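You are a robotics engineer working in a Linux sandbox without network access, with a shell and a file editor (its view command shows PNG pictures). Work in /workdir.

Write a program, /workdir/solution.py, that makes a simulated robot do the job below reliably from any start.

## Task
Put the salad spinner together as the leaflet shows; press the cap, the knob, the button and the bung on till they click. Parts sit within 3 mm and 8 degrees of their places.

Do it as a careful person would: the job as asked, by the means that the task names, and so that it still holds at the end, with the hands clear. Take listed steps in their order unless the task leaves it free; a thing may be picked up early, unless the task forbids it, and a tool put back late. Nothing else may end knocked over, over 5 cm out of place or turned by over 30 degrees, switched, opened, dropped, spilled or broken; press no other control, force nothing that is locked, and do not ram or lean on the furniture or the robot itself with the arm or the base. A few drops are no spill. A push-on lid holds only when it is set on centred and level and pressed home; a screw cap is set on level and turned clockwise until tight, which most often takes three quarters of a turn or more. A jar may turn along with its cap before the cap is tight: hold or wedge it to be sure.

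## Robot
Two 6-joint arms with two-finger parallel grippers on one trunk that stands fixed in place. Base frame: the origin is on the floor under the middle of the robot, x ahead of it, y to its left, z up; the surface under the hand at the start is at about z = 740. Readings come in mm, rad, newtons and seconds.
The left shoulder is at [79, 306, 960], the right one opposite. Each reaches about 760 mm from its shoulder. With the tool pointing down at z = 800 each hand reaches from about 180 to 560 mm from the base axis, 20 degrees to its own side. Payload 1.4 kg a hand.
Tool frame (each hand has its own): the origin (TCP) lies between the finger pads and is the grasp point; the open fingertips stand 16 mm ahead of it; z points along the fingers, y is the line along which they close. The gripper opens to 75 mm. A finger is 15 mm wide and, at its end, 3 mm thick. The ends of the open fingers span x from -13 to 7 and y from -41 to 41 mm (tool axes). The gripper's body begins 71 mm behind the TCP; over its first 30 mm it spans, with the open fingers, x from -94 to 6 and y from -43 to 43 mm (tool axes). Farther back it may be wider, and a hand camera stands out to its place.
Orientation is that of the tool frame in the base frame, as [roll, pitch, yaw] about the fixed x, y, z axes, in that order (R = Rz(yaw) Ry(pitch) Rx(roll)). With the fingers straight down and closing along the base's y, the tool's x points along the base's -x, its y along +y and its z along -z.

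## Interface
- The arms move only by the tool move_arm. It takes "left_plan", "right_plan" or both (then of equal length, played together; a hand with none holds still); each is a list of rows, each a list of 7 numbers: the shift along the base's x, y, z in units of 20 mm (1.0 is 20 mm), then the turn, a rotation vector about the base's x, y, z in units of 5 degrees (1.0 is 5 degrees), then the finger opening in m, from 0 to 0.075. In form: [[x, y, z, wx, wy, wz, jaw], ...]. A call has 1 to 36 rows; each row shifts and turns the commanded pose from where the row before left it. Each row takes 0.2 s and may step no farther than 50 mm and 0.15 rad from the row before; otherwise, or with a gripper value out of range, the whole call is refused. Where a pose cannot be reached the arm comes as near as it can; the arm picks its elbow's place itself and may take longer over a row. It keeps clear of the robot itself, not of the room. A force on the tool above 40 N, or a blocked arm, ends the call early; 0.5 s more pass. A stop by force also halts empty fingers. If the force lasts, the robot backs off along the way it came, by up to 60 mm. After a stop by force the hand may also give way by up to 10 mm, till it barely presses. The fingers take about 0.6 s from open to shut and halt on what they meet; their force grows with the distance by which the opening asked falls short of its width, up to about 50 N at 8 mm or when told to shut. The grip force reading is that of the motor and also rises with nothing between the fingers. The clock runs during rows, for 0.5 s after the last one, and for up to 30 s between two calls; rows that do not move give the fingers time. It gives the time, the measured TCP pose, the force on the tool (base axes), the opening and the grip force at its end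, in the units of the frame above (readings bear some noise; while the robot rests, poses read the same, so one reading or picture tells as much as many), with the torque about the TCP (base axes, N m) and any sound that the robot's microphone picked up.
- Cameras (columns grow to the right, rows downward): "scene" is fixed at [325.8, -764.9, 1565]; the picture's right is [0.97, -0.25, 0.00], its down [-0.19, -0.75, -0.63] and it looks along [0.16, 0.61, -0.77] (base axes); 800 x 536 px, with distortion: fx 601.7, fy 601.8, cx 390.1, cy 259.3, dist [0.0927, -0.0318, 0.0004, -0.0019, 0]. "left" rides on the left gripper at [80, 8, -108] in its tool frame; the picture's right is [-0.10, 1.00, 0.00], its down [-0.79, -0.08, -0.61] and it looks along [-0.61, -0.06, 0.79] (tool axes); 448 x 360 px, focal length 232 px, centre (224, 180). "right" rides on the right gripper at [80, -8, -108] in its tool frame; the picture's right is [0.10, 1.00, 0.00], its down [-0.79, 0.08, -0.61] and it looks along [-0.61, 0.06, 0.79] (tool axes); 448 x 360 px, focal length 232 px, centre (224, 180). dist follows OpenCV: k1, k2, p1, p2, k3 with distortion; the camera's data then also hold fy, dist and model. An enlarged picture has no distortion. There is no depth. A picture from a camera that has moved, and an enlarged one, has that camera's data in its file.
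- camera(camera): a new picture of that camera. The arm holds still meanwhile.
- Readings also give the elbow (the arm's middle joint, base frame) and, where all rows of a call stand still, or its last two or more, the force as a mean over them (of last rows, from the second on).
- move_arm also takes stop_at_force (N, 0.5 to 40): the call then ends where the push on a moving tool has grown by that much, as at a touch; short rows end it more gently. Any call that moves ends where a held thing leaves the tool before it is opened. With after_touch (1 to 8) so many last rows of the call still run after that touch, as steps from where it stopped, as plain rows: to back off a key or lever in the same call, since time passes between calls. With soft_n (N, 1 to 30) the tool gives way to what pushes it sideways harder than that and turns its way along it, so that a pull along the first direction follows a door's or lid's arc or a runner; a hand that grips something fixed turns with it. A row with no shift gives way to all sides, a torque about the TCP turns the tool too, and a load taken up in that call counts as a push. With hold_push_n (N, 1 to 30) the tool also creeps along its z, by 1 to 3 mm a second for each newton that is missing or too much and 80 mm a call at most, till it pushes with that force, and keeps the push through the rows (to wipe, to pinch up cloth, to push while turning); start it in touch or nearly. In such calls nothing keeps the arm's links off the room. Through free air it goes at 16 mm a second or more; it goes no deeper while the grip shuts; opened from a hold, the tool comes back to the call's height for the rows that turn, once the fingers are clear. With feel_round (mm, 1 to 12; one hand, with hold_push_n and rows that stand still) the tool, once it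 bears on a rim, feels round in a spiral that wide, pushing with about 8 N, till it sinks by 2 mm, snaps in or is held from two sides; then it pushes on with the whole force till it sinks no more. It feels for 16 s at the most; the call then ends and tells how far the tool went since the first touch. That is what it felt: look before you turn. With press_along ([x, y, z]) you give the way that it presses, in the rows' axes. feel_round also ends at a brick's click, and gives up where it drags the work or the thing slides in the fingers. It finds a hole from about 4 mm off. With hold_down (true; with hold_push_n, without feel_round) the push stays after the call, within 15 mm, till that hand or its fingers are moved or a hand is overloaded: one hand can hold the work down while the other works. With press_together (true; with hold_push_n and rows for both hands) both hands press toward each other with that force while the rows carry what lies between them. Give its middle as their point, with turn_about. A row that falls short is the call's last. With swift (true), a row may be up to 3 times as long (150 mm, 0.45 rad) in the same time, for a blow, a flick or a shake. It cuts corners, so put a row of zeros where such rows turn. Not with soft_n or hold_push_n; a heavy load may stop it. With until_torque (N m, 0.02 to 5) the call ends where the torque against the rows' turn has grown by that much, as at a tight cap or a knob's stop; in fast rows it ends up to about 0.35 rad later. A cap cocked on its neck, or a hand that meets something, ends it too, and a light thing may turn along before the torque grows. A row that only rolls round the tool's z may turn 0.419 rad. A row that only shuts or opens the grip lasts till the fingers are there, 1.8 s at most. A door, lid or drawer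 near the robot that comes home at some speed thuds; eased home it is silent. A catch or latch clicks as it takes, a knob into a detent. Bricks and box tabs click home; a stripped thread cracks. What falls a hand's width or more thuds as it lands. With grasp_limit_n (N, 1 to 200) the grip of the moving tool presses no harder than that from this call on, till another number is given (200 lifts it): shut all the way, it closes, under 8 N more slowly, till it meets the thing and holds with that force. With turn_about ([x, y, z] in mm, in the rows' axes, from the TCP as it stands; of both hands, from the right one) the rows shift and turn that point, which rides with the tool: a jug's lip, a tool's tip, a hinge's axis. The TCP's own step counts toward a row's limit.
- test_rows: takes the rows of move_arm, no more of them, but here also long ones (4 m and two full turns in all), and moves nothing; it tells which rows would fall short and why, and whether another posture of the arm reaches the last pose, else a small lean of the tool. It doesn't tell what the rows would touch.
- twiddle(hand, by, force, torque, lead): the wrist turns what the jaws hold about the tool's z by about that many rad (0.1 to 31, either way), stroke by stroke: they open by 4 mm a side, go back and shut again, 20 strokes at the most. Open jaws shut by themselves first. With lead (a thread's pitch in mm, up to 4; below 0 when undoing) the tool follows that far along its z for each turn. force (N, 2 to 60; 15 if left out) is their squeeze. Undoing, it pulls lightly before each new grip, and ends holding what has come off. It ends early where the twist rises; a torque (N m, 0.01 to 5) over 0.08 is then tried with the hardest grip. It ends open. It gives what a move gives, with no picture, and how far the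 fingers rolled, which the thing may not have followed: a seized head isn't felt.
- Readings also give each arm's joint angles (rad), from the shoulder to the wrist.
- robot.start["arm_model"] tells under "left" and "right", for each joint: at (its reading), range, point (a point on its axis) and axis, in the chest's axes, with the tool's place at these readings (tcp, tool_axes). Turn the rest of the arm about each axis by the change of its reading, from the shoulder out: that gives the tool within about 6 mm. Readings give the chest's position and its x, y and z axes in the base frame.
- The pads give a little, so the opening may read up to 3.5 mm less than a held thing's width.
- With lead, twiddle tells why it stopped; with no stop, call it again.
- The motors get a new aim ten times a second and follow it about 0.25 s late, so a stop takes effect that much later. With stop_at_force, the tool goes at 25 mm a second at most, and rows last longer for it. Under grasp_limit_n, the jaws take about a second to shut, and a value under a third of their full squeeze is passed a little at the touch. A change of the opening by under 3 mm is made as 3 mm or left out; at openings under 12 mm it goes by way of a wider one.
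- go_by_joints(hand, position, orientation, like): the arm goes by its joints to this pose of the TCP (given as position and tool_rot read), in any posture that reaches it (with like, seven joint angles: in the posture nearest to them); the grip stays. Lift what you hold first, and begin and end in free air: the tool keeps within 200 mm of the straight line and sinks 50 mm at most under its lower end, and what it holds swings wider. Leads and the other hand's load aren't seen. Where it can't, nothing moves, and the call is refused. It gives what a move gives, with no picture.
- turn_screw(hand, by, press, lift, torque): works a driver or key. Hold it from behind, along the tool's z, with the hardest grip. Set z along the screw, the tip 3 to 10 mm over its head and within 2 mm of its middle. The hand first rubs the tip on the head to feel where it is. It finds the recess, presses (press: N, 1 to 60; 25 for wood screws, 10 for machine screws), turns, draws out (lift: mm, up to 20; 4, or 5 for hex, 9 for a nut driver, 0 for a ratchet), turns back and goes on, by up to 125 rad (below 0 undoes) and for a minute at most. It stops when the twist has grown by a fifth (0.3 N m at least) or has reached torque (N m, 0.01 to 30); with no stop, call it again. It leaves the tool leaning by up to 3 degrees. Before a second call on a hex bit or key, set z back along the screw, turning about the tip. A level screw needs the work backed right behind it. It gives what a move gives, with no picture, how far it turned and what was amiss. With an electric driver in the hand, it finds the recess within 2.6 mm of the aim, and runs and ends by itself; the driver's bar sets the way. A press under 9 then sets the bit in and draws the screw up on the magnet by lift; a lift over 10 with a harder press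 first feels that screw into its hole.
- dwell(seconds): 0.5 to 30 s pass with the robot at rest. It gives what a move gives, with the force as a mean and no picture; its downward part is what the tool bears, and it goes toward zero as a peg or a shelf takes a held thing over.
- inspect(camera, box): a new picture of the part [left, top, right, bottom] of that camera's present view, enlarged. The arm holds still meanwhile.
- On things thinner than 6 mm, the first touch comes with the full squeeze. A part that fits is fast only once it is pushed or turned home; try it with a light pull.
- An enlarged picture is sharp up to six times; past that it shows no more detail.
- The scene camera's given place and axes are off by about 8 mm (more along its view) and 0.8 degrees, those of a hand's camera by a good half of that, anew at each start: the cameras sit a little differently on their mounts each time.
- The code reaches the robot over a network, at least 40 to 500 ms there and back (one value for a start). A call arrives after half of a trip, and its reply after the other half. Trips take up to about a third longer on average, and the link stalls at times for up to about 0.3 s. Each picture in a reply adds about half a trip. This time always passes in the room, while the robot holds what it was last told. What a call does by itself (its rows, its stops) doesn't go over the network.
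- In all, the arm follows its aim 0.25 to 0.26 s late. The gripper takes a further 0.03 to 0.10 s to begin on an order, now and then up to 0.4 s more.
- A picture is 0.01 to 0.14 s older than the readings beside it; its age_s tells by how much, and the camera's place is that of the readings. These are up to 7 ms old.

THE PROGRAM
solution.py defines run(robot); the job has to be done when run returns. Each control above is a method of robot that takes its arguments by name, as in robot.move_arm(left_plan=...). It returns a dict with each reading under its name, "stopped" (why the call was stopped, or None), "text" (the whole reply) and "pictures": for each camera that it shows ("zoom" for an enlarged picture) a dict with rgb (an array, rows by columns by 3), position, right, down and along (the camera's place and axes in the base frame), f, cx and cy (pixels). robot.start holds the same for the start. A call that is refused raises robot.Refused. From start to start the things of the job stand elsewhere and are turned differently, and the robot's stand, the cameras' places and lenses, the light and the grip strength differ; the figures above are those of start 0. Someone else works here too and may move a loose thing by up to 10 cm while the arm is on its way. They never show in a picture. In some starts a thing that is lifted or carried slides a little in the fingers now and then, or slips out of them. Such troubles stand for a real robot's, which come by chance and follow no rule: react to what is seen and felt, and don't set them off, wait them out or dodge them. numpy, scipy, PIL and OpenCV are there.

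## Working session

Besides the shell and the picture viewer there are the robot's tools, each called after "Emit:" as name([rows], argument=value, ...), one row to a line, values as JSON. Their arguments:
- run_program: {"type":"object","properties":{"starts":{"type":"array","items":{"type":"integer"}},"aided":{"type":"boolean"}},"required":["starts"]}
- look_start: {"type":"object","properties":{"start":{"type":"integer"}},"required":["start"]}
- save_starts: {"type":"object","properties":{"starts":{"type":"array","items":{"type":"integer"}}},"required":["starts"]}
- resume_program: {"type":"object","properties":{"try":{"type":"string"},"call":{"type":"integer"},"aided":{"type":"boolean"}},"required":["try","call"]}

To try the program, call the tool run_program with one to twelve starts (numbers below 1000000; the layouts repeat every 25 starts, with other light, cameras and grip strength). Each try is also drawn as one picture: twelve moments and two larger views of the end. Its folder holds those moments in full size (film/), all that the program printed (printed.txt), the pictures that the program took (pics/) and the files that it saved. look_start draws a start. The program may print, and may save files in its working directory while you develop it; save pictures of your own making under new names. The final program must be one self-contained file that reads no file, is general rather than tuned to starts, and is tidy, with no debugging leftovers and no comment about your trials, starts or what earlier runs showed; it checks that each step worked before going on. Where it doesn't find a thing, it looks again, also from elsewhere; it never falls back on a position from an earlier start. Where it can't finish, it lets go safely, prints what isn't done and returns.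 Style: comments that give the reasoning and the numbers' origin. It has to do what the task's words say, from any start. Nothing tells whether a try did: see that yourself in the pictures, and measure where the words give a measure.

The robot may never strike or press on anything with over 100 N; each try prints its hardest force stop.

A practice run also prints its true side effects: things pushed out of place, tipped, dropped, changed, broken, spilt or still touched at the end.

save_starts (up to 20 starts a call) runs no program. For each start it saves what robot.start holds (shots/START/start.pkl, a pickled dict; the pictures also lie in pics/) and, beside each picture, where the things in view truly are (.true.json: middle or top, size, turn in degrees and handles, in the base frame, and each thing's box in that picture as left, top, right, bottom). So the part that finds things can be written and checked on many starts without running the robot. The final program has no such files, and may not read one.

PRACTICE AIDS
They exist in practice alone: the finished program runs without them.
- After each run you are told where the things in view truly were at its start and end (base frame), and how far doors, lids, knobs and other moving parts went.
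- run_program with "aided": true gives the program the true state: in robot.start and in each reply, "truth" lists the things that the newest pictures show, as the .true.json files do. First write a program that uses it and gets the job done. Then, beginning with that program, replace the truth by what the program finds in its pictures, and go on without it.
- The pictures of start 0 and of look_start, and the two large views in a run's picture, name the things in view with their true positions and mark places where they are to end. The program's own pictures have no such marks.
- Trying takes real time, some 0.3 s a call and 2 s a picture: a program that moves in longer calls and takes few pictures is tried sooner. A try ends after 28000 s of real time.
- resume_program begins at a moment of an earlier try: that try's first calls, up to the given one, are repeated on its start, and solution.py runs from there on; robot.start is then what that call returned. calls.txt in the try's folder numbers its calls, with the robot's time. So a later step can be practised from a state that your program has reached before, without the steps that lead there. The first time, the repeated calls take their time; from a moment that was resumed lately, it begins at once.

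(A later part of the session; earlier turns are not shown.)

```bash
cd /workdir; cat src/70_finding.py src/75_searching.py
```

```text
# ======================================================================================
# Finding the boards and the parts: colour gives a clue, outline and edges give the pose
# ======================================================================================

COLOURS = {"bowl": "white", "lid": "white", "plate": "white", "basket": "green", "wheel": "green",
           "knob": "red", "button": "blue", "planet": "orange", "sun": "yellow", "bung": "yellow",
           "cap": "white", "collar": "grey", "plunger": "black"}
DULL = "white", "grey", "black"  # the hands and the other parts show these too
CELL = 2.0  # mm to a cell of the table's map
MAP = np.moveaxis(np.mgrid[200:800:CELL, -800:800:CELL, 0:1][..., 0], 0, -1)  # all that is in reach
# Outline and edges each score 1 at the most. A stain or a shadow may pass for a small part up to
# 1.35; nothing else comes near a large one, though its own shadow takes some of its outline.
SURE_SMALL, SURE_LARGE = 1.4, 1.2


def ramp(x, low, high):
    return np.clip((x - low) / (high - low), 0, 1)


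@functools.lru_cache(3)
def colours_in(view):
    """For each colour, how far each pixel has it. Tints are logarithms of ratios, which shade
    changes little, and are taken against the wood, which cancels the camera's cast."""
    red, green, blue = np.log(cv2.GaussianBlur(view.rgb.astype(np.float32), (0, 0), 0.7) + 10).transpose(2, 0, 1)
    tints = np.dstack([red - green, green - blue, green])
    wood = np.all(np.abs(tints - (0.22, 0.46, 5)) < (0.14, 0.16, 1), axis=2)
    wood = np.median(tints[wood], axis=0) if wood.mean() > 0.05 else (0.22, 0.44, np.median(green))
    redder, yellower, lighter = (tints - np.float32(wood)).transpose(2, 0, 1)
    neutral = 1 - ramp(np.abs(redder - 0.55 * yellower), 0.12, 0.25)
    crimson = ramp(0.45 * redder - yellower, 0.17, 0.32)
    return {
        "green": ramp(-redder, 0.15, 0.35) * ramp(yellower, -0.25, -0.1),
        "yellow": ramp(yellower - 2 * redder, 0.12, 0.35) * ramp(redder, -0.15, -0.05),
        "orange": ramp(redder - 0.5 * np.clip(yellower, 0, 0.35), 0.08, 0.18) * (1 - crimson),
        "red": ramp(redder, 0.2, 0.4) * crimson,
        "blue": ramp(-yellower, 0.42, 0.6),
        "white": ramp(-yellower, 0.05, 0.18) * ramp(yellower, -0.55, -0.42) * ramp(lighter, -0.9, -0.5) * neutral,
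        "grey": ramp(-yellower - 0.12 * lighter, 0.08, 0.2) * ramp(yellower, -0.55, -0.42) * neutral,
        "black": ramp(-lighter - 2 * yellower, 1.0, 1.5) * ramp(yellower, -0.55, -0.42),
        "wood": ramp(yellower, -0.2, -0.12) * ramp(-yellower, -0.4, -0.25) * neutral,
        "board": lighter - 2 * redder,  # the boards are paler than the table
    }


def paint(canvas, pixels):
    cv2.fillConvexPoly(canvas, cv2.convexHull(np.int32(pixels * 16)), 1, cv2.LINE_8, 4)


def unexplained(bench, view, colour):
    """Which pixels are not accounted for by known things that may show this colour."""
    things = [(part.pose, part.shape.hulls) for part in bench.parts
              if part.known and (colour in DULL or COLOURS[part.kind] == colour)]
    if colour in DULL:
        for arm in bench.arms:
            own = view.camera is arm.camera
            things.append((arm.pose, [piece.corners for piece in hand_pieces(round(arm.width))[:5 if own else None]]))
            things += [(T, [ARM_LINK.corners]) for T in links_at(arm.side, arm.q)[1:3] if not own]
    covered, back = np.zeros(view.rgb.shape[:2], np.uint8), inverse(view.camera.pose)
    for T, hulls in things:
        for hull in hulls:
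            points = put(back @ T, hull)
            if points[:, 2].min() > 5:
                u = view.pixels(points)
                paint(covered, (u[:, None] + 2.5 * view.f / points[:, 2:, None] * SPINS[::6, :2, 0]).reshape(-1, 2))
    return np.float32(1 - covered)


def mapped(view, image, height):
    """The image laid out on the table's map, as if all in it were at this height."""
    back = inverse(view.camera.pose)
    K = np.array([[view.f, 0, view.centre[0]], [0, view.f, view.centre[1]], [0, 0, 1]])
    H = np.c_[CELL * back[:3, 1], CELL * back[:3, 0], put(back, MAP[0, 0] + UP * height)]
    ahead = put(back, MAP + UP * height)[..., 2] > 20
    return cv2.warpPerspective(image, K @ H, MAP.shape[1::-1], flags=cv2.INTER_LINEAR | cv2.WARP_INVERSE_MAP) * ahead


def clues(bench, view, kind):
    """The points where a patch of the part's colour and size stands out, the likeliest first."""
    shape, colour = SHAPES[kind], COLOURS[kind]
    height, cells = BOARD_Z + shape.height / 2, shape.size / CELL
    free, tints = unexplained(bench, view, colour), colours_in(view)
    # The leaflet's drawings and the cloths have the colours too, but neither wood nor parts around them.
    ground = np.maximum(tints["wood"], 1 - unexplained(bench, view, "white"))
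    patch, ground, valid = (mapped(view, image * free, height) for image in (tints[colour], ground, 1))
    inner, outer, ground, around = (cv2.GaussianBlur(image, (0, 0), share * cells) for image, share in
                                    ((patch, 0.45), (patch, 1.2), (ground, 1.2), (valid, 1.2)))
    score = (inner - outer / (around + 0.1)) * ramp(ground / (around + 0.01), 0.25, 0.55) * bench.in_area(MAP)
    peaks = (score > 0.13) & (score == cv2.dilate(score, np.ones((int(2 * cells) | 1,) * 2, np.uint8)))
    return (MAP[peaks] + UP * height)[np.argsort(-score[peaks])]


def attitudes(kind):
    """The ways a part may be turned: a large one stands upright, a small one may lie any way."""
    if SHAPES[kind].large:
        return SPINS[:None if kind in LEAFLET_YAW else 1, :3, :3]
    n = np.arange(150) + 0.5  # evenly over the sphere, some 16 degrees apart
    z, turn = 1 - n / 75, n * np.pi * (3 - np.sqrt(5))
    axes = np.c_[np.sqrt(1 - z * z) * np.cos(turn), np.sqrt(1 - z * z) * np.sin(turn), z]
    return np.array([towards(axis) for axis in [UP, *axes[axes[:, 2] > (-0.1 if kind in REVERSIBLE else -2)]]])


def best_spins(view, shape, T):
    """The three turns of T about its axis that lay the shape's edges on most contrast."""
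    def contrast(T):
        M = inverse(view.camera.pose) @ T
        points = put(M, shape.edges(inverse(M)[:3, 3], 3)[0])
        u = np.int32(view.pixels(points[view.shows(points)]) + 0.5)
        return view.contrast[u[:, 1], u[:, 0]].sum() / len(points)
    return sorted(T @ SPINS, key=contrast)[:-4:-1]


class Sighting:
    """The likeliest pose of a part of this kind near a clue, and its score."""

    def __init__(self, bench, view, kind, point):
        self.view, self.kind, self.shape, self.score, self.pose = view, kind, SHAPES[kind], 0.0, None
        self.eye, self.back = view.camera.pose, inverse(view.camera.pose)
        centre = put(self.back, point)
        if not view.shows(centre):
            return
        # The outlines are compared on a small canvas, with 20 pixels to the part's size.
        self.scale, self.origin = 20 / self.shape.size * centre[2] / view.f, view.pixels(centre)
        free, colour = unexplained(bench, view, COLOURS[kind]), colours_in(view)[COLOURS[kind]]
        warp = np.c_[np.eye(2) * self.scale, 56 - self.origin * self.scale]
        self.free, self.colour = (cv2.warpAffine(cv2.GaussianBlur(image, (0, 0), 0.4 / self.scale), warp, (113, 113))
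                                  for image in (free, free * colour))
        # The part's middle is on the line of sight, where that passes half its height above the ground.
        line = self.behind(self.origin, np.arange(900, TABLE_Z, -1.0))
        ground = bench.obstacles(bench.parts).floor(line) if self.shape.large else bench.ground(line)
        self.ground = TABLE_Z if kind == "bowl" else ground[np.argmax(line[:, 2] - self.shape.middle[2] <= ground)]
        hidden, guesses = bench.cover(view.camera), []
        for R in attitudes(kind):
            overlap, shift = self.overlap(self.resting(R, self.origin), 20)
            guesses.append((overlap, len(guesses), self.resting(R, self.origin + shift / self.scale)))
        if self.shape.large:
            tried = [T for _, _, T in guesses]
            if kind in LEAFLET_YAW:  # only the edges tell the yaw
                rough = Fit(view, self.shape, self.back @ tried[0], self.doubt(3), nothing_hidden)
                tried = best_spins(view, self.shape, self.eye @ rough.pose)
        else:
            tried = [guesses[0][2]]
            for overlap, _, T in sorted(guesses, reverse=True):
                if overlap > max(0.4, max(guesses)[0] - 0.2) and len(tried) < 8 and all(
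                        T[:3, 2] @ other[:3, 2] < np.cos(24 * DEG) for other in tried[1:]):
                    tried.append(T)
        if max(guesses)[0] < 0.4:
            return
        for T in tried:
            level = tilt_of(T) < 2 * DEG and not self.shape.large
            fit = Fit(view, self.shape, self.back @ T, self.doubt(0.7 if level else 3 if self.shape.large else 10),
                      lambda points: hidden(self.eye[:3, 3], put(self.eye, points)), starts=1)
            T = self.eye @ fit.pose
            # Most parts stand upright, so that reading wins a near tie.
            score = fit.match * (fit.count >= 14) + self.overlap(T, 1)[0] + 0.05 * level + 0.03 * T[2, 2]
            DEV.hyp(kind, T, fit, score)  # dev
            if score > self.score:
                self.score, self.pose = score, T

    def doubt(self, tilt):
        """The covariance of a guess, in the camera's axes."""
        return (A := both(self.back[:3, :3]) @ lever(-self.shape.middle)) @ np.diag(
            spread((0.2 * self.shape.size,) * 2 + (5,), (tilt, tilt, max(tilt, 5))) ** 2) @ A.T

    def behind(self, pixel, heights):
        """The points at these heights on the pixel's line of sight."""
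        ray = self.eye[:3, :3] @ np.r_[(pixel - self.view.centre) / self.view.f, 1]
        return self.eye[:3, 3] + np.multiply.outer(heights - self.eye[2, 3], ray / ray[2])

    def resting(self, R, pixel):
        """The pose in this attitude that rests on the ground with its middle behind the pixel."""
        low = ((self.shape.cloud - self.shape.middle) @ R[2]).min()
        return pose(self.behind(pixel, self.ground - low) - R @ self.shape.middle, R)

    def overlap(self, T, slack):
        """How well the outline at T covers the colour and no more, at its best shift."""
        inside = np.zeros((113 - 2 * slack,) * 2, np.uint8)
        for hull in self.shape.hulls:
            paint(inside, (self.view.pixels(put(self.back @ T, hull)) - self.origin) * self.scale + 56 - slack)
        rim = cv2.dilate(inside, cv2.getStructuringElement(cv2.MORPH_ELLIPSE, (13, 13))) - inside
        covered, seen, spilt = (cv2.matchTemplate(image, np.float32(mask), cv2.TM_CCORR) for image, mask in
                                ((self.colour, inside), (self.free, inside), (self.colour, rim)))
        share = covered / (np.maximum(seen, 0.7 * inside.sum()) + spilt + 1)
        _, best, _, at = cv2.minMaxLoc(share)
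        return best, np.array(at) - slack


def settle(bench, part):
    """Learns from the part's lying on something: how high it is, and whether it stands level."""
    T, J = part.frame()
    points = put(T, part.shape.cloud)
    lowest = points[points[:, 2].argmin()]
    foot = (points[points[:, 2] < lowest[2] + 4][::3, None] + 3 * SPINS[::9, :3, 0]).reshape(-1, 3)
    if part.shape.large:
        under = bench.obstacles(bench.parts).floor(foot) if part.kind != "bowl" else np.array([TABLE_Z])
    else:
        under = bench.ground(foot)
    flat = np.ptp(under) < 0.5
    # Across an edge a part may stand tilted; if it looks level all the same, it is on the upper
    # or the lower side, whichever has most of its foot.
    if tilt_of(T) < (10 if flat else 3.5) * DEG:
        miss = np.r_[0, 0, np.median(under) - T[2, 3], np.cross(T[:3, 2], UP)]
        sure = flat or part.shape.large and np.mean(under == under.max()) > 0.7
        sigma = spread((np.inf, np.inf, 0.3 if sure else 3.5), (0.15, 0.15, np.inf) if sure else (1.5, 1.5, np.inf))
    else:
        J = lever(lowest - T[:3, 3]) @ J
        miss = np.r_[0, 0, under.mean() - lowest[2], 0, 0, 0]
        sigma = spread((np.inf, np.inf, 1 + np.ptp(under) / 2), np.inf)
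        part.doubt(spread(1, 2 if part.shape.large else 4))  # one view may mistake a tilt
    bench.belief.learn(J, np.diag(sigma ** -2), miss / sigma ** 2)


def spot(bench, view, parts):
    """Looks for these parts in a view, and takes an enlarged picture of each clue."""
    for kind in COLOURS:
        if not any(part.kind == kind and not part.known for part in parts):
            continue
        for point in clues(bench, view, kind)[:6]:
            large = SHAPES[kind].large
            # Parts of one colour are told apart by their shapes.
            rivals = {part.kind: part for part in parts if not part.known and part.shape.large == large
                      and (COLOURS[part.kind] == COLOURS[kind] or {COLOURS[part.kind], COLOURS[kind]} <= set(DULL))}
            if kind not in rivals:
                break
            close = bench.shoot(view.camera, point, SHAPES[kind].size + 25)
            best = max((Sighting(bench, close, rival, point) for rival in rivals), key=lambda sighting: sighting.score)
            DEV.sighted(bench, close, kind, point, best)  # dev
            if best.score > (SURE_LARGE if large else SURE_SMALL):
                part = rivals[best.kind]
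                part.reset(best.pose, spread(30, 8))
                part.known = bench.measure(close, part)
                if part.known and (part.kind == "bowl" or bench.boards[0].known):
                    settle(bench, part)


def board_slopes(bench, view):
    """How the wood gets paler along x and along y of the map; last, where the view shows that."""
    free = unexplained(bench, view, "white") * colours_in(view)["wood"]
    shade = cv2.GaussianBlur(mapped(view, colours_in(view)["board"], BOARD_Z), (0, 0), 1.2)
    valid = cv2.erode(mapped(view, free, BOARD_Z), np.ones((3, 3)))
    return np.array([np.tanh(cv2.Sobel(shade, -1, i, 1 - i) / 0.25) * valid for i in (0, 1)] + [valid])


def find_boards(bench, slopes):
    """One board lies to either side of the bowl; each is paler than the table along its four edges."""
    offsets = MAP - bench.part("bowl").pose[:3, 3]
    for board, side in zip(bench.boards, (1, -1)):
        options = []
        for turn in about(2, np.arange(-8, 9, 1.0) * DEG):
            shape = np.zeros((241, 241), np.uint8)
            paint(shape, put(turn, np.array(BOARD.lines)[:, 0])[:, 1::-1] / CELL + 120)
            score = sum(cv2.filter2D(slopes[i] / (slopes[2] + 0.5), -1, cv2.Sobel(np.float32(shape), -1, i, 1 - i) / 8,
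                                     borderType=cv2.BORDER_CONSTANT) for i in (0, 1))
            # The bowl stands on the table, so the board begins beyond its foot.
            score[(side * offsets[..., 1] < BOARD_HALF[1] + 55) | (norm(offsets[..., :2]) > 480)] = 0
            options.append((score.max(), len(options), pose(MAP.reshape(-1, 3)[score.argmax()] + UP * BOARD_Z) @ turn))
        DEV.note("board", max(options)[0] * CELL / (4 * BOARD_HALF.sum()), max(options)[2][:3, 3])  # dev
        board.reset(max(options)[2], spread((3, 3, 0.1), (0.05, 0.05, 0.8)))
        board.known = True

# ======================================================================================
# Looking round
# ======================================================================================


def survey(bench):
    """Finds the boards and the parts, and learns on the way how the arms differ from their readings."""
    large = [part for part in bench.parts if part.shape.large]
    for arm in bench.arms:
        bench.park(arm)
    view = bench.shoot(bench.scene)
    spot(bench, view, large)
    slopes = board_slopes(bench, view)
    for arm in bench.arms:
        base = ARM_BASE[arm.side]
        near = sorted((part.middle for part in large if part.known), key=lambda middle: norm(middle - base))
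        aim = np.mean(near[:2] or [(450, base[1] / 2, BOARD_Z)], axis=0)
        checks = 0
        # Four postures that between them turn every joint: (heading, lean, distance, opening).
        for heading, lean, far, opening in (0, 5, 340, 75), (45, 20, 300, 40), (-40, 10, 320, 75), (10, 42, 330, 55):
            T = leaning(np.arctan2(*(aim - base)[1::-1]) + np.sign(base[1]) * heading * DEG, lean * DEG)
            eye = T @ arm.camera.local
            T[:3, 3] = aim - eye[:3, 3] - far * unit(eye[:3, :3] @ [0, -0.2, 1])  # just over the fingers
            T[2, 3], arm.jaw = max(T[2, 3], 910), opening  # 70 mm above the tallest part
            if np.isfinite(strain(arm, T)):
                with contextlib.suppress(Trouble):
                    bench.travel(arm, T)
            if checks < 3:
                checks += bench.check_fingers(arm)
            view = bench.shoot(arm.camera)
            if bench.take_bearings(view):
                slopes += board_slopes(bench, view)
            spot(bench, view, large)
        bench.park(arm)
    if not search(bench, large):
        raise Trouble("not all of the large parts are to be seen")
    find_boards(bench, slopes)
    view = bench.shoot(bench.scene)
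    for thing in bench.boards + large:
        bench.measure(view, thing)
    for part in large:
        settle(bench, part)
    search(bench, bench.parts)  # what is not found now may show once the large parts are gone


def search(bench, parts):
    """Looks for those of the parts that are not known; tells whether all have been found.

    The cameras first look from where they are. Then a hand takes its camera to wherever the
    table has been seen least, beginning near where a lost part was last."""
    grid = MAP[::12, ::12].reshape(-1, 3)
    grid = grid[bench.in_area(grid)]
    grid[:, 2] = bench.ground(grid) + 8
    unseen = np.ones(len(grid))
    for part in parts:
        if not part.known and part.pose[2, 3]:
            unseen += 12 * np.exp(-0.5 * (norm(grid[:, :2] - part.middle[:2]) / 80) ** 2)
    neighbours = norm(grid[:, None] - grid) < 70

    def look(view, worth):
        spot(bench, view, parts)
        eye = view.camera.pose
        seen = view.shows(put(inverse(eye), grid), 12) & ~bench.cover(view.camera)(eye[:3, 3], grid)
        # Under half a pixel to the mm, a small part is easily missed.
        unseen[seen] *= 1 - worth * ramp(view.f / norm(grid[seen] - eye[:3, 3]), 0.25, 0.6)

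    for arm in bench.arms:
        if not all(part.known for part in parts) and bench.in_area(arm.pose[:3, 3]):
            look(bench.shoot(arm.camera), 0.6)
    for turn in range(12):
        if all(part.known for part in parts):
            return True
        if turn % 6 == 0:
            for arm in bench.arms:
                bench.park(arm)
            view = bench.shoot(bench.scene)
            bench.take_bearings(view)
            look(view, 0.8)
            continue
        patch = neighbours[np.argmax(neighbours @ unseen ** 2)]
        patch &= unseen > 0.5 * unseen[patch].max()
        for arm in sorted(bench.arms, key=lambda arm: norm(grid[patch].mean(0) - ARM_BASE[arm.side])):
            bench.park(bench.other(arm))
            if view := bench.bring_camera(arm, grid[patch], 70 * DEG):
                look(view, 0.85)
                break
        unseen[patch] *= 0.5
    return all(part.known for part in parts)


def examine(bench, part):
    """Finds a small part afresh from nearby: from afar, the way it lies is easily mistaken."""
    points = put(part.pose, part.shape.cloud[::7])
    for arm in sorted(bench.arms, key=lambda arm: norm(part.middle - ARM_BASE[arm.side])):
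        bench.park(bench.other(arm))
        if view := bench.bring_camera(arm, points, 55 * DEG, part):
            part.lose()
            spot(bench, view, [part])
            if part.known:
                bench.look_at([bench.scene], [part], part.middle, part.shape.size + 14)
                return


def check_work(bench, cameras):
    """Makes sure of where the bowl is, with all that is on it: someone may have moved it.
    Tells whether it has been seen."""
    bowl = bench.part("bowl")
    work = [part for part in bench.parts if part.shape.large and part.rides_on(bowl)][::-1]
    views = []
    for camera in cameras:
        views.append(bench.shoot(camera))
        if sum(bench.measure(views[-1], part) for part in work):
            return True
    DEV.note("WORK MOVED?")  # dev
    for view in views:
        before = bench.belief.cov.copy()
        bowl.doubt(spread((40, 40, 0.2), (0.2, 0.2, 20)))
        fit = max((bench.fit(view, part) for part in work), key=lambda fit: fit.match * fit.good)
        if fit.good and fit.match > 0.6:
            bench.belief.learn(fit.J, fit.info, fit.pull)
            for part in work[::-1]:
                if part.kind in LEAFLET_YAW:
                    part.local = inverse(part.parent.pose) @ best_spins(view, part.shape, part.pose)[0]
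                    part.doubt(spread(0, (0, 0, 5)))
                bench.measure(view, part)
            return True
        bench.belief.cov = before
    return False
```

```bash
cd /workdir; cat src/80_handling.py
```

```text
# ======================================================================================
# Taking parts and fitting them
# ======================================================================================


class Seat:
    """Where a part goes: at `offset` on the pin, shaft or socket of `guide`.

    It first meets that guide `entry` mm above its seat and is clear of all at `rise`. It may
    be let go at any of `drops` above the seat, and slides down the rest of the way. If it has
    to be threaded onto something else on its way down, `upper` is its seat on that."""

    def __init__(self, part, guide, offset, entry, rise=None, drops=(0,), clicks=False, upper=None):
        self.part, self.guide, self.offset, self.upper = part, guide, pose(offset), upper
        self.entry, self.rise, self.drops, self.clicks = entry, rise or entry + 12, drops, clicks
        self.pressed = self.done = False

    @property
    def pose(self):
        return self.guide.pose @ self.offset

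    def misfit(self):
        """How far the part is aside of the seat's axis and above the seat, and its slant."""
        M = inverse(self.pose) @ self.part.pose
        return norm(M[:2, 3]), M[2, 3], tilt_of(M)

    @property
    def taken(self):
        """Whether the part sits here, well within the 3 mm and 8 degrees that the task allows."""
        aside, height, slant = self.misfit()
        return self.part.parent is self.guide and aside < 2.4 and abs(height) < 2 and slant < 5 * DEG

    def doubt(self):
        """The standard deviation of the part's place across the axis."""
        belief = self.part.belief
        J = belief.between(self.guide, self.part)[1]
        return np.sqrt(np.linalg.eigvalsh((J @ belief.cov @ J.T)[:2, :2]).max())


def leaflet(bench):
    """The seats in the leaflet's order. The heights are those at which the parts come to rest."""
    bowl, basket, plate, lid, sun, wheel, collar, knob, cap, plunger, button, bung = map(bench.part, (
        "bowl", "basket", "plate", "lid", "sun", "wheel", "collar", "knob", "cap", "plunger", "button", "bung"))
    planets = [part for part in bench.parts if part.kind == "planet"]
    return [
        Seat(basket, bowl, (0, 0, 12), 18, 103, (0, 4, 8)),
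        Seat(plate, basket, (0, 0, 73), 5, 30),
        Seat(lid, bowl, (0, 0, 92.5), 7.5, 70, upper=Seat(lid, plate, (0, 0, 7.5), 58.5)),
        Seat(sun, plate, (0, 0, 18.5), 55.5, drops=(2, 15, 30)),
        *[Seat(planet, lid, (*at, 11), 16, drops=(1, 4, 8)) for planet, at in zip(planets, PLANET_PINS)],
        Seat(wheel, plate, (0, 0, 18.5), 55.5, drops=(1, 4)),
        Seat(collar, plate, (0, 0, 55.5), 18.5, drops=(2, 6)),
        Seat(cap, plate, (0, 0, 65), 9, clicks=True),
        Seat(knob, wheel, (CRANK_X, 0, 25), 16, clicks=True),
        Seat(plunger, lid, (BRAKE_X, 0, 11), 14, drops=(2, 5)),
        Seat(button, lid, (BRAKE_X, 0, 17), 8, clicks=True),
        Seat(bung, lid, (BUNG_X, 0, 13), 6, clicks=True),
    ]


def take(bench, part, carry):
    """Picks the part up with the carry's grip, looking again as the hand comes nearer."""
    arm, grip = carry.arm, carry.grip
    bench.park(bench.other(arm))
    # Opened only a little, fingertips that come too deep land on a gear or flange, not beside it.
    gap = min((9, 6.5, LEAST_GAP)[part.kind in ("planet", "bung"):], key=lambda gap: carry.source.obstacles.crowding(
        part.pose @ carry.take, grip.width + 2 * gap, (0, 15)) - 0.2 * gap)
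    arm.jaw = grip.width + 2 * gap
    over = max(put(part.pose, part.shape.cloud)[:, 2].max() + 30 - (part.pose @ carry.take)[2, 3], 25)
    over = min(np.linspace(over, 25, 4), key=lambda height: carry.source.obstacles.crowding(
        part.pose @ carry.take, arm.jaw, [height]) - 0.05 * height)
    bench.travel(arm, arm.truly(lifted(arm, part.pose @ carry.take, over)))
    bench.take_bearings(bench.shoot(arm.camera), [part])
    if not bench.look_at([arm.camera, bench.scene], [part], part.middle, part.shape.size + 14):
        part.lose()
        raise Trouble(f"the {part.name} is not where it was")
    goal = part.pose @ carry.take
    if not np.isfinite(strain(arm, goal)) or carry.source.obstacles.gaps(goal, hand_pieces(round(arm.jaw))).min() < -1.5:
        raise Trouble(f"the {part.name} lies otherwise than it seemed, and needs another grip")
    bench.glide(arm, raised(goal, 11))
    if not bench.look_at([arm.camera], [part], part.middle, part.shape.size + 8):
        part.lose()
        raise Trouble(f"the {part.name} is not between the fingers")
    bench.glide(arm, raised(part.pose @ carry.take, 4), 6)
    bench.glide(arm, part.pose @ carry.take, 4, within=1.0, tries=8)
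    DEV.note("at grasp, off", step_to(part.pose @ carry.take, arm.pose) / spread(1, 1))  # dev
    # The fingers centre the part between them; along them it stays where it was seen.
    held = inverse(carry.take)
    centre = put(inverse(arm.pose) @ part.pose @ carry.take, PAD) - PAD
    held[[0, 2], 3] += centre[[0, 2]]
    bench.set_jaw(arm, 0)
    if abs(arm.width - grip.width + 1) > 3 or arm.width < 0.8:  # the pads give by a mm or so
        bench.set_jaw(arm, max(grip.width, arm.width) + 2 * LEAST_GAP)
        bench.lift(arm, over)
        part.loosen()
        raise Trouble(f"the fingers did not get the {part.name}")
    part.reset(held, spread((1.2, 0.4, 1.2), (1.5, 3, 1.5)), arm)
    arm.load = part
    bench.lift(arm, carry.source.rise - 3, 8)
    check_load(bench, arm)
    DEV.note("in hand", step_to(part.local, inverse(carry.take)) / spread(1, 1))  # dev
    if (put(part.local @ carry.take, PAD) - PAD)[2] > 5:
        raise Trouble(f"the {part.name} has slid to the fingertips")


def check_load(bench, arm):
    """Measures how the part sits in the fingers; on the way it may have slid."""
    part = arm.load
    part.loosen(0.7)
    view = bench.shoot(arm.camera, part.middle, part.shape.size + 14)
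    if not bench.measure(view, part):
        part.loosen(2.5)
        if not bench.measure(view, part) + len(bench.look_at([bench.scene], [part], part.middle, part.shape.size + 25)):
            raise Trouble(f"the {part.name} is not to be seen in the fingers")


def put_by(bench, arm, goal):
    """Sets the held part down on the table or a board, in this pose."""
    part = arm.load
    with contextlib.suppress(Trouble):
        bench.park(bench.other(arm))
    bench.travel(arm, arm.truly(lifted(arm, goal @ inverse(part.local), 22)))
    bench.take_bearings(bench.shoot(arm.camera), [part])
    with contextlib.suppress(Trouble):  # it has to be set down in any case
        check_load(bench, arm)
    tool = goal @ inverse(part.local)
    # If the part has slid up, the fingertips would reach the table before it does.
    tool = raised(tool, max(0, 1 - bench.obstacles(bench.parts).gaps(tool, hand_pieces(round(arm.width)))[1, :4].min()))
    bench.glide(arm, raised(tool, 5), 6)
    bench.glide(arm, raised(tool, -1), 3, within=1.5, tries=2)  # the joints give, so a mm too far is a soft touch
    arm.load = None
    part.attach(None)
    bench.set_jaw(arm, arm.width + 2 * LEAST_GAP + 1)
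    part.doubt(spread(2, 3))
    bench.lift(arm, 30)
    if bench.look_at([arm.camera], [part], part.middle, part.shape.size + 15):
        settle(bench, part)
    else:
        part.lose()


def shove(bench, part):
    """Shoves a small part that no grip gets at to a handier place."""
    arm, start, shift = plan_shove(bench.arms, part, bench.obstacles([part]))
    bench.park(bench.other(arm))
    arm.jaw, before = 0, part.middle
    bench.travel(arm, arm.truly(lifted(arm, start, 30)))
    bench.take_bearings(bench.shoot(arm.camera))
    if not bench.look_at([arm.camera, bench.scene], [part], part.middle, part.shape.size + 14):
        part.lose()
        raise Trouble(f"the {part.name} is not where it was")
    start = pose(part.middle - before) @ start
    bench.glide(arm, raised(start, 6))
    bench.glide(arm, start, 4, within=1.2, tries=4)
    part.local = pose(0.7 * shift) @ part.local
    part.lose()
    for share in 1 / 3, 2 / 3, 1:  # slowly, so that it does not roll off, and minding the height
        bench.glide(arm, pose(share * shift) @ start, 5)
    bench.glide(arm, raised(pose(shift - 4 * unit(shift)) @ start, 3), 5)
    bench.lift(arm, 35)
    bench.set_jaw(arm, 60)


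def centre_shaft(bench):
    """Once the lid is on, the plate's shaft stands in the middle of its hole, with 0.7 mm of play."""
    plate = bench.part("plate")
    plate.doubt(spread((1.5, 1.5, 0), 0))
    M, J = bench.belief.between(bench.part("lid"), plate)
    J = (lever(M[:3, :3] @ (17 * UP)) @ J)[:2]
    bench.belief.learn(J, np.eye(2) / 0.35 ** 2, -put(M, 17 * UP)[:2] / 0.35 ** 2)


class Fitting:
    """One go at setting the held part on its seat."""

    def __init__(self, bench, seat, carry):
        self.bench, self.seat, self.carry, self.arm, self.part = bench, seat, carry, carry.arm, seat.part
        self.cameras, self.clicks = [self.arm.camera, bench.scene], bench.clicks

    @property
    def height(self):
        return self.seat.misfit()[1]

    @property
    def clicked(self):
        return self.bench.clicks > self.clicks

    def tool(self, height):
        """The tool's pose with the part at this height, turned about its axis as was planned."""
        return raised(self.seat.pose @ self.carry.leave @ inverse(self.carry.take) @ inverse(self.part.local), height)

    def look(self):
        """Measures the part and its guide from all cameras at hand; gives what was seen."""
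        seat, lid = self.seat, self.bench.part("lid")
        things = list(dict.fromkeys(([lid] if lid.parent else []) + [seat.guide, self.part]))
        mouth = (self.part.middle + put(seat.pose, UP * seat.entry)) / 2 if self.arm.load else self.part.middle
        seen = self.bench.look_at(self.cameras, things, mouth, self.part.shape.size + 18)
        DEV.at("seen", seat)  # dev
        return seen

    def call_helper(self):
        """Brings the other hand's camera round, to look across this one's line of sight. From
        30 degrees above, both rims and walls show."""
        helper, part = self.bench.other(self.arm), self.part
        sight, points = unit(part.middle - self.arm.camera.pose[:3, 3]), part.shape.cloud[::7] * 1.05
        points = put(part.pose, np.r_[points, points[points[:, 2] < 5] - 4 * UP])  # its foot matters most
        if helper.camera not in self.cameras and self.bench.bring_camera(helper, points, 30 * DEG, part, [sight]):
            self.cameras.append(helper.camera)

    def steer(self, height, pace=4):
        """Moves the part towards this height on its seat's axis. Gives the step asked of the
        tool, less what it went: the joints' springs hold that much more than before."""
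        part, T, before = self.part.pose, self.seat.pose, self.arm.read
        turn = np.cross(part[:3, 2], T[:3, 2])
        if norm(turn) < 1.0 * DEG:  # the wrist's friction would swallow so small a turn
            turn[:] = 0
        step = lever(self.arm.pose[:3, 3] - part[:3, 3]) @ np.r_[put(T, UP * height) - part[:3, 3], turn]
        self.bench.nudge(self.arm, step, pace)
        DEV.at(f"steer {height:.1f}", self.seat)  # dev
        return step - step_to(self.arm.read, before)

    def push(self, goal, force, stride):
        """Goes down the axis in strides until the part is at the goal height, clicks or pushes
        back with this force. Gives the stored step, whose reverse takes the push off."""
        stored = np.zeros(6)
        for _ in range(30):
            # The springs take about a mm for each newton, which tells a push even where friction hides it.
            if self.height < goal or self.arm.force[2] > force or stored[2] < -force - 5 or self.clicked:
                break
            stored += self.steer(max(self.height - stride, goal - 0.7))
        return stored

    def slide_in(self):
        """Lowers the part just past the mouth of its guide. Should it land on the rim, it bears
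        with only 3 N or so, and can still be slid to the middle. Gives the stored step."""
        stored, idle = np.zeros(6), np.clip(self.arm.force[2], 0, 2.5)
        for _ in range(11):
            over = self.height - self.seat.entry
            if over < -1.5 or self.clicked:
                break
            push = max(self.arm.force[2] - idle, -stored[2] - 5)
            stored += self.steer(self.height - np.clip((3.5 - push) / 2, 1 if over > 2 and push < 6 else -1.5, 2))
        return stored

    def ease(self):
        """Takes the push off."""
        for _ in range(4):
            if self.arm.force[2] > 3.5:
                self.bench.nudge(self.arm, UP * np.clip(self.arm.force[2] / 2.5, 1.5, 6))

    def jostled(self):
        """Looks again after a touch, which may have moved the part in the fingers, or the work."""
        self.part.loosen(0.5)
        self.seat.guide.loosen(0.4)
        self.look()

    def let_go_height(self):
        """The least height at which the hand is clear of the work, as the part now sits in it."""
        obstacles, width = self.bench.obstacles([self.part]), self.carry.grip.width
        for height in np.arange(self.seat.drops[0], self.seat.drops[-1] + 2.5):
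            tool = self.tool(height)
            if np.isfinite(strain(self.arm, tool)) and all(
                    obstacles.gaps(tool, hand_pieces(round(opening))).min() > (0.5 if height < self.seat.drops[-1] else -0.5)
                    for opening in (width, width + 2 * LEAST_GAP - 1)):
                return max(height, self.carry.drop)
        raise Trouble(f"the {self.part.name} has to be gripped anew")

    def approach(self):
        """Brings the part over its seat, stopping above all else to see that nothing has moved."""
        bench, seat, arm, part = self.bench, self.seat, self.arm, self.part
        top = bench.obstacles([part]).points[:, 2].max()
        high = max(seat.rise, top + 10 - seat.pose[2, 3])
        bench.travel(arm, arm.truly(lifted(arm, self.tool(0), high)))
        if not check_work(bench, self.cameras):
            self.call_helper()  # a large part hides the bowl from above
            if not check_work(bench, self.cameras[2:]):
                raise Trouble("the bowl is not to be seen")
        if seat.guide.kind == "plate":
            centre_shaft(bench)
        check_load(bench, arm)
        self.let_go_height()
        if norm(step_to(self.tool(high), arm.pose)[:2]) > 20:
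            bench.travel(arm, arm.truly(lifted(arm, self.tool(0), high)))
        self.steer(self.height)
        self.look()

    def enter(self):
        """Feeds the part onto its guide."""
        seat, bench = self.seat, self.bench
        inside = max(seat.entry - 5, 1.5)
        for attempt in range(5):
            stored = self.push(seat.entry + 5, 7, 20 if self.part.shape.large else 12)
            if self.height > seat.entry + 7:  # it has met something on the way down
                bench.nudge(self.arm, UP * 4 - stored[:3])
                self.jostled()
                self.steer(self.height)
                continue
            self.look()
            if attempt or seat.doubt() > 0.4:
                self.call_helper()
                self.look()
            self.steer(seat.entry + 2.5)
            if len(self.look() & {self.part, seat.guide}) < 2 and seat.doubt() > 1.2:
                raise Trouble(f"the {self.part.name} or its place is not to be seen")
            for _ in range(3):
                if seat.misfit()[0] > 0.8:
                    self.steer(seat.entry + 2)
            stored = self.slide_in()
            stored += self.push(inside, 7, 2)
            if (self.height > inside or seat.misfit()[0] > 1.5) and not self.clicked:
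                self.jostled()
                if seat.clicks and seat.misfit()[0] < 0.7:  # a tight fit resists from the first
                    stored += self.push(inside, 14, 2)
                    if not self.clicked:
                        self.jostled()
                if self.height > seat.entry - 2 and attempt % 2 and not self.clicked:
                    self.ease()
                    bench.drive(self.arm, [self.arm.read], hold_push_n=5, feel_round=3, press_along=[0, 0, -1])
                    stored[:] = 0
                    self.jostled()
            if self.clicked or self.height < seat.entry - 2.5 and seat.misfit()[0] < 2:
                return
            DEV.note("ENTRY FAILED")  # dev
            bench.nudge(self.arm, UP * 4 - stored[:3])
        raise Trouble(f"the {self.part.name} does not go onto its place")

    def lower(self):
        """Takes the part down its guide, to where it is to be let go."""
        goal = self.let_go_height() + 1
        for attempt in range(3):
            if attempt:  # it has caught on something
                DEV.note("CAUGHT")  # dev
                self.steer(min(self.height + 6, self.seat.entry + 2))
                self.steer(self.height)
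            self.push(goal, 7, 7)
            if self.height < goal and self.arm.force[2] < 4.5:
                return
            self.ease()
            self.jostled()
            if self.height < goal + 1:
                return
        if self.height > self.seat.entry - 5:
            raise Trouble(f"the {self.part.name} does not go down to its place")

    def press_home(self):
        """The clicks come at about 10 N; 25 N leaves room under the 40 N at which the arm backs off."""
        for _ in range(2):
            self.push(-7, 25, 2.5)
            firm = self.arm.force[2] > 20
            self.ease()
            if not self.clicked:
                self.jostled()
            # A click that comes between two calls goes unheard; then the part's height has to tell.
            if self.clicked or firm and self.height < 0.8:
                self.seat.pressed = True
                return

    def press_on_top(self):
        """Presses a part that stands on its place, but has not clicked, with the shut fingertips."""
        bench, arm, part = self.bench, self.arm, self.part
        bench.lift(arm, 15)
        bench.set_jaw(arm, 0)
        corners = put(arm.pose, hand_pieces(0)[0].corners)
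        tip = corners[corners[:, 2] < corners[:, 2].min() + 2].mean(0)
        goal = pose(put(part.pose, UP * part.shape.height) - tip) @ arm.pose
        bench.glide(arm, raised(goal, 8))
        bench.glide(arm, raised(goal, 1), 4, within=1.0, tries=3)
        part.attach(arm)  # it goes down with the fingers
        try:
            self.press_home()
        finally:
            part.attach(self.seat.guide)
        bench.lift(arm, 25)
        bench.set_jaw(arm, 40)

    def check(self, drop):
        """Sees where the part has come to rest, having been let go so far above its seat."""
        seat, part = self.seat, self.part
        spin = about(2, yaw_of(inverse(seat.pose) @ part.pose))
        seat.guide.loosen(0.4)
        part.known = True
        # It sits on its seat, or has stuck on the way down, or hangs askew.
        for height, aside, up, slant in (0, 0.4, 1.5, 0.7), (drop / 2, 1.5, 3 + drop / 3, 4), (drop, 3, 4, 15):
            part.reset(raised(seat.offset, height) @ spin, spread((aside, aside, up), (slant, slant, 3)), seat.guide)
            seen = part in self.look()
            if seen and seat.taken or seat.pressed:  # what has clicked is home, even if it is hidden
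                part.reset(seat.offset @ about(2, yaw_of(part.local)), spread(0.35, (0.5, 0.5, 1)), seat.guide)
                return
            self.call_helper()
        if not seen:
            part.lose()
        raise Trouble(f"the {part.name} has not come to rest in its place")

    def run(self):
        bench, seat, arm, carry = self.bench, self.seat, self.arm, self.carry
        try:
            self.approach()
            for self.seat in filter(None, (seat.upper, seat)):
                self.enter()
            checkpoint(bench, "on_" + self.part.kind)  # dev
            if seat.clicks:
                self.press_home()
            else:
                self.lower()
        except Trouble:
            self.seat = seat
            if not self.clicked:  # a pull on a part that has clicked would lift the lid
                if arm.load and self.height < seat.rise and seat.misfit()[0] < 15:
                    self.steer(seat.rise)
                if arm.load or seat.misfit()[0] > 6:
                    raise
        seat.pressed |= seat.clicks and self.clicked
        # It has been let go on its guide, or has slipped out right over it.
        drop, arm.load = max(self.height, 0), None
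        self.part.attach(seat.guide)
        bench.set_jaw(arm, carry.grip.width + 2 * LEAST_GAP - 1)
        with contextlib.suppress(Trouble):
            bench.lift(arm, max(seat.rise - drop + 5, 15))
        if seat.clicks and not seat.pressed and self.part in self.look() and seat.misfit()[0] < 2.5:
            with contextlib.suppress(Trouble):
                self.press_on_top()
        self.check(drop)
        seat.done = seat.pressed or not seat.clicks
```

```bash
cd /workdir; cat src/90_job.py; cat dev/devtools.py; cat dev/build.py dev/lg.sh
```

```text
# ======================================================================================
# The job
# ======================================================================================


def free_hands(bench, carry):
    """After a mishap: sets down what a hand still holds, where it came from, and lifts the hands clear."""
    for arm in bench.arms:
        if arm.load:
            try:
                put_by(bench, arm, carry.source.pose)
            except Trouble:
                if arm.load:
                    raise
        if bench.obstacles().gaps(arm.pose, hand_pieces(round(arm.width))).min() < 8:
            if arm.jaw == 0 and arm.width > 0.8:
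                bench.set_jaw(arm, arm.width + 2 * LEAST_GAP)
            with contextlib.suppress(Trouble):
                bench.lift(arm, 30)


def make_room(bench):
    """The spinner would bar the way to parts that lie close behind the bowl. Where that is so,
    the bowl is first set nearer, on the table between the boards."""
    bowl, boards = bench.part("bowl"), bench.obstacles().boards
    spinner = np.r_[bowl.shape.cloud, SHAPES["lid"].cloud + UP * bowl.shape.height]
    small = np.array([part.middle for part in bench.parts if part.known and not part.shape.large]).reshape(-1, 3)

    def hindrance(at):
        return awkwardness(small, 25, Obstacles([spinner + at], boards)).sum()

    spots = free_spots(bowl, bench.obstacles([bowl]))
    # Nearer than 370 mm, the hands would lack room between the spinner and the trunk.
    spots = spots[(spots[:, 2] == TABLE_Z) & (spots[:, 0] > 370) & (spots[:, 3] > 14), :3]
    here = bowl.pose[:3, 3]
    best = min(spots, key=lambda at: hindrance(at) + norm(at - here) / 100, default=here)
    DEV.note("hindrance", here, hindrance(here), best, hindrance(best))  # dev
    return pose(best) if hindrance(best) < hindrance(here) - 2 else None  # a small gain is not worth the move


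def move_bowl(bench):
    bowl = bench.part("bowl")
    for _ in range(4):
        carry = None
        try:
            if not search(bench, [bowl]):
                raise Trouble("the bowl is not to be seen")
            if (goal := make_room(bench)) is None:
                return
            obstacles = bench.obstacles([bowl])
            carry = Carry(bench.arms, "bowl", Station(bowl.pose, obstacles, 14), Station(goal, obstacles))
            if not carry:
                return
            take(bench, bowl, carry)
            put_by(bench, carry.arm, goal @ carry.leave @ inverse(carry.take))
            if bowl.known:
                return
        except Trouble as trouble:
            print(f"Moving the bowl: {trouble}.")
            DEV.note("TROUBLE", trouble)  # dev
            free_hands(bench, carry)


def plan_for(bench, seat, failed):
    """The next carry on the part's way to its seat, and the station at that seat."""
    part = seat.part
    aside, height, _ = seat.misfit()
    # A part that hangs on its guide has to be drawn straight off it.
    obstacles, on_guide = bench.obstacles([part]), aside < 8 and height > -5
    source = Station(part.pose, obstacles, max(25, seat.rise - height + 3) if on_guide else 25, failed=failed)
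    target = Station(seat.pose, obstacles, seat.rise, seat.drops)
    return plan_carry(bench.arms, part, source, target), target


def mount(bench, seat):
    """Gets one part onto its seat. A go that only shoves it or puts it by for a better grip is no failure."""
    part, failures, failed, examined = seat.part, 0, [], False
    for _ in range(16):
        carry = None
        try:
            if not search(bench, [part]):
                failures += 2
                raise Trouble(f"the {part.name} is nowhere to be seen")
            carry, target = plan_for(bench, seat, failed)
            if not carry:
                if not examined:
                    examine(bench, part)
                elif part.shape.large:
                    raise Trouble(f"no grip takes the {part.name} to its place")
                else:
                    shove(bench, part)
                examined = True
                continue
            DEV.planned(part, carry, target)  # dev
            take(bench, part, carry)
            if carry.target is not target:
                put_by(bench, carry.arm, carry.target.pose @ carry.leave @ inverse(carry.take))
                continue
            Fitting(bench, seat, carry).run()
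            return
        except (Trouble, bench.robot.Refused, np.linalg.LinAlgError) as trouble:
            print(f"Fitting the {part.name}: {trouble}.")
            DEV.note("TROUBLE", trouble)  # dev
            free_hands(bench, carry)
            failures, failed, examined = failures + 1, failed + [carry] * bool(carry), False
            if failures > 6:
                break
    raise Trouble(f"the {part.name} could not be fitted")


def run(robot):
    bench = Bench(robot)
    first = 0  # dev
    if RESUME: bench, first = restore(robot, RESUME)  # dev
    seats = leaflet(bench)
    try:
        if not RESUME:  # dev
         survey(bench)
        DEV.truth(bench)  # dev
        if not first:  # dev
         checkpoint(bench, "room", 0)  # dev
         move_bowl(bench)
        for seat in seats:
            if seats.index(seat) < first - 1: continue  # dev
            checkpoint(bench, seat.part.kind, seats.index(seat) + 1)  # dev
            mount(bench, seat)
            DEV.truth(bench, seat.part)  # dev
    except Trouble as trouble:
        print(f"Giving up: {trouble}.")
    for arm in bench.arms:
        with contextlib.suppress(Trouble):
            bench.park(arm)
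    missing = [seat.part.name for seat in seats if not seat.done]
    print("Not fitted: " + ", ".join(missing) + "." if missing else "The salad spinner is put together.")
    DEV.flush()  # dev
"""development helpers, exec'd into the program's namespace"""
import time, pickle, os, sys, json
np.set_printoptions(precision=2, suppress=True, linewidth=170)
TRUE={'spinner bowl':'bowl','spinner basket':'basket','drive plate':'plate','spinner lid':'lid','small gear':'sun','planet gear':'planet','crank wheel':'wheel','spacer collar':'collar','brake plunger':'plunger','centre cap':'cap','crank knob':'knob','brake button':'button','bung':'bung','basket board':'board','gear board':'board'}
def overlay(view, items, scale=2, im=None):
    if im is None: im=cv2.resize(view.rgb,None,fx=scale,fy=scale,interpolation=cv2.INTER_CUBIC)[...,::-1].copy()
    for u,col in items:
        for p in (u+.5)*scale-.5: cv2.circle(im,(int(p[0]*16),int(p[1]*16)),15,col,-1,cv2.LINE_AA,4)
    return im
class Dev:
    def __init__(s): s.f=None; s.n=0; s.t=0; s.view=None; s.t0=time.time(); s.keep=True; s.quiet=False; s.last=None
    def note(s,*a):
        if s.quiet: return
        if s.f is None: s.f=open('log.txt','a',buffering=1)
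        print(f'[{s.n} {s.t:.0f}s r{time.time()-s.t0:.0f}]',*a,file=s.f)
    def asked(s,b,control,args,r):
        s.flush(); s.n+=1; s.t=r.get('time',s.t); s.last=r; s.bench=b
        if r.get('truth'): s.newest=r['truth']
        for p in r.get('pictures',{}).values(): s.pic=p
        if control=='test_rows' and 'every row' not in r['text']: s.note('test',r['text'][:200])
        if control=='move_arm':
            for side in('left','right'):
                if side+'_plan' in args:
                    o={k:v for k,v in args.items() if 'plan' not in k}; pl=np.array(args[side+'_plan']); d=pl[:,:3].sum(0)*20
                    extra=[l for l in r['text'].split('\n') if not l.startswith(('time','left_','right_','chest')) and l!=r['stopped'] and 'truth' not in l[:20] and 'pics/' not in l and 'joints allow' not in l]
                    s.note('move',side[0],len(pl),d,'->',np.array(r[side+'_position']),'F',np.array(r[side+'_contact_force']),'w',r[side+'_width'],r[side+'_finger_force'],*[f'{k}={v}' for k,v in o.items() if k!='press_along'],(r['stopped'] or '').split(';')[0],*extra)
    def fitted(s,b,view,thing,fit):
        if s.quiet: return
        if view is not s.view: s.flush(); s.view=view; s.items=[]; s.names=[]; s.vn=getattr(view,'n',s.n); s.recs=[]; s.vpic=getattr(view,'pic',None) or s.pic
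        name=thing.name if thing else 'fingers'
        if fit.count:
            u=fit.sample(fit.pose,5)[0]; s.items.append((u,(255,0,255) if fit.good else (0,0,255)))
            d=both(view.camera.pose[:3,:3])@step_to(fit.pose,fit.guess)
            s.note(f'  fit {view.camera.name} px{fit.px:.1f} {name} m{fit.match:.2f} n{fit.count} s{fit.surprise:.1f}',getattr(fit,'loose','ok') if fit.good else 'BAD','d',d[:3],d[3:]/DEG)
        else: s.note(f'  fit {view.camera.name} {name} not visible')
        s.names.append(f'{name} {fit.match:.2f}')
        s.recs.append(dict(kind=thing.kind if thing else None,guess=fit.guess,cov=fit.cov,pose=fit.pose,good=fit.good,match=fit.match,count=fit.count,
            held=bool(thing and isinstance(thing.parent,Arm)),cam=view.camera.pose,parts=[(p.kind,p.pose,p is thing) for p in b.parts if p.known],arms=[(a.side,a.pose,a.width,a.q) for a in b.arms]))
    def hyp(s,kind,T,fit,score):
        if getattr(s,'verbose',0): print('    hyp',kind,T[:3,3],T[:3,2],f'm{fit.match:.2f} n{fit.count} sc{score:.2f}')
    def sighted(s,b,view,kind,point,best):
        s.note('clue',view.camera.name,kind,point,'->',best.kind,round(best.score,2),*([] if best.pose is None else [best.pose[:3,3],f'tilt {tilt_of(best.pose)/DEG:.0f}']))
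        s.sight=getattr(s,'sight',[])+[(view,kind,point,best)]; s.sight=s.sight[-40 if s.quiet else -1:]
        if best.score<=SURE_SMALL and not s.quiet:
            os.makedirs('v',exist_ok=True); cv2.imwrite(f'v/{s.n:04d}x.jpg',view.rgb[...,::-1],[1,85])
    def flush(s):
        if s.view is None: return
        im=overlay(s.view,s.items,2 if s.view.extent[0]<500 else 1.4); cv2.putText(im,f'{s.vn} '+', '.join(s.names),(4,18),0,.55,(0,255,255),1,cv2.LINE_AA)
        os.makedirs('v',exist_ok=True); cv2.imwrite(f'v/{s.vn:04d}{s.view.camera.name[0]}.jpg',im,[1,80])
        if s.keep:
            pic=dict(s.vpic); pic['rgb']=cv2.imencode('.jpg',pic['rgb'],[1,96,cv2.IMWRITE_JPEG_SAMPLING_FACTOR,0x111111])[1]
            pickle.dump((s.view.camera.name,pic,s.recs),open(f'v/{s.vn:04d}.pkl','wb'))
        s.view=None
    def snap(s,b,camera,point=None,radius=None,tag=''):
        v=b.shoot(camera,point,radius); os.makedirs('v',exist_ok=True); cv2.imwrite(f'v/{s.n:04d}{tag}.jpg',v.rgb[...,::-1],[1,90]); return v
def true_pose(t):
    c=np.array(t['centre'],float); k=TRUE[t['name']]
    if k=='board': return pose([c[0],c[1],748],rotation([0,0,(t['yaw']+90)*DEG]))
    return pose([c[0],c[1],t['foot_top_z'][0] if not t['tilt'] else c[2]-t['size'][2]/2],rotation([0,0,t.get('yaw',0)*DEG]))
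def seed_from_truth(b,truth):
    for t in truth:
        k=TRUE.get(t['name'])
        if not k: continue
        T=true_pose(t); same=[p for p in b.parts+b.boards if p.kind==k]
        if any(p.known and norm(p.pose[:2,3]-T[:2,3])<15 for p in same): continue
        free=[p for p in same if not p.known]
        if free:
            free[0].reset(T,spread((3,3,.15),(.1,.1,2)) if not t['tilt'] else spread(3,(20,20,1))); free[0].known=True
DEV=Dev()
_vi=View.__init__
def _view_init(v,camera,picture): _vi(v,camera,picture); v.n=DEV.n; v.pic=picture
View.__init__=_view_init
class _P(pickle.Pickler):
    def persistent_id(s,o):
        if o is s.robot: return 'robot'
        if o is BOARD: return 'BOARD'
        for k,v in SHAPES.items():
            if o is v: return 'shape:'+k
        if isinstance(o,type) and globals().get(o.__name__) is o and o.__module__==Bench.__module__: return 'class:'+o.__name__
class _U(pickle.Unpickler):
    def persistent_load(s,p):
        if p=='robot': return s.robot
        if p=='BOARD': return BOARD
        k,n=p.split(':'); return SHAPES[n] if k=='shape' else globals()[n]
def checkpoint(b,tag,extra=None):
    os.makedirs('ck',exist_ok=True)
    with open(f'ck/{DEV.n:04d}_{tag}.pkl','wb') as f:
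        p=_P(f); p.robot=b.robot; p.dump((b,DEV.n,extra))
def restore(robot,path):
    import glob
    with open(sorted(glob.glob('/workdir/runs/'+path))[0],'rb') as f:
        u=_U(f); u.robot=robot; b,DEV.n,extra=u.load()
    return b,extra
def truth_of(kind):
    return [(t['centre'],t.get('tilt'),t.get('foot_top_z')) for t in getattr(DEV,'newest',[]) if TRUE.get(t['name'])==kind]
def _at(tag,seat):
    M=inverse(seat.pose)@seat.part.pose
    DEV.note(' ',tag,'at',seat.pose[:3,:3]@M[:3,3],f'slant {tilt_of(M)/DEG:.1f} doubt {seat.doubt():.2f}')
DEV.at=_at
RESUME=None
def _planned(part,c,target):
    T=c.source.pose@c.take; U=c.target.pose@c.leave
    DEV.note('=====',part.name,'' if c.target is target else f'REST {c.target.pose[:3,3]} t{tilt_of(c.target.pose)/DEG:.0f}',c.arm.side,'from',part.middle.round(),f't{tilt_of(part.pose)/DEG:.0f} lean {180-tilt_of(T)/DEG:.0f}>{180-tilt_of(U)/DEG:.0f} w {c.grip.width} drop {c.drop} cost {c.cost:.1f}/{c.total:.1f}')
DEV.planned=_planned
_ask=Bench.ask; SPENT={}
def _timed(b,control,**k):
    t=time.time(); r=_ask(b,control,**k); e=SPENT.setdefault(control,[0,0]); e[0]+=1; e[1]+=time.time()-t; return r
Bench.ask=_timed
def _truth(b,part=None):
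    DEV.note('spent',{k:(n,round(t)) for k,(n,t) in SPENT.items()},'cpu',round(time.process_time()))
    if part is None: DEV.note('FOUND',*[f"{p.kind}{p.middle.round()}t{tilt_of(p.pose)/DEG:.0f}" if p.known else p.kind+' MISSING' for p in b.parts+b.boards])
    else: DEV.note('truth',truth_of(part.kind),truth_of('bowl'))
DEV.truth=_truth

def taking_cost(arms, part, obstacles, limit):
    """The least cost of picking the part up at all."""
    source = Station(part.pose, obstacles)
    for arm, grip in sorted(itertools.product(arms, grips_for(part.kind)), key=lambda option: option[1].cost):
        if grip.cost + source.bound(arm, grip).min() < limit and grip.free.any():
            limit = min(limit, grip.cost + source.cost(arm, grip)[0][grip.free].min())
    return limit


"""python3 dev/build.py [extra.py]  -> solution.py (development build);  --final strips dev lines"""
import sys,glob,re
final='--final' in sys.argv; extra=[a for a in sys.argv[1:] if a.endswith('.py')]
src=''.join(open(f).read()+'\n' for f in sorted(glob.glob('/workdir/src/*.py')))
src=re.sub(r'\n{4,}','\n\n\n',src).rstrip()+'\n'
if final: src=''.join(l for l in src.splitlines(True) if not l.rstrip().endswith('# dev'))
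else: src+='\n\n'+open('/workdir/dev/devtools.py').read()+''.join('\n'+open(f).read() for f in extra)
out='/workdir/tmp/lib.py' if '--lib' in sys.argv else '/workdir/solution.py'
open(out,'w').write(src); compile(src,out,'exec'); print(out,src.count('\n'),'lines')
#!/bin/bash
# lg.sh run from to [width]: log lines by call number
d=$(ls -d /workdir/runs/$1* | tail -1); awk -v a=$2 -v b=$3 '{n=substr($1,2)+0; if(n>=a&&n<=b) print}' $d/log.txt | sed -E 's/^\[([0-9]+) [^]]*\]/\1/; s/ +/ /g; s/\[ /[/g; s/ \]/]/g; s/([0-9]\.[0-9])[0-9]/\1/g; s/ $//' | cut -c1-${4:-170}
```

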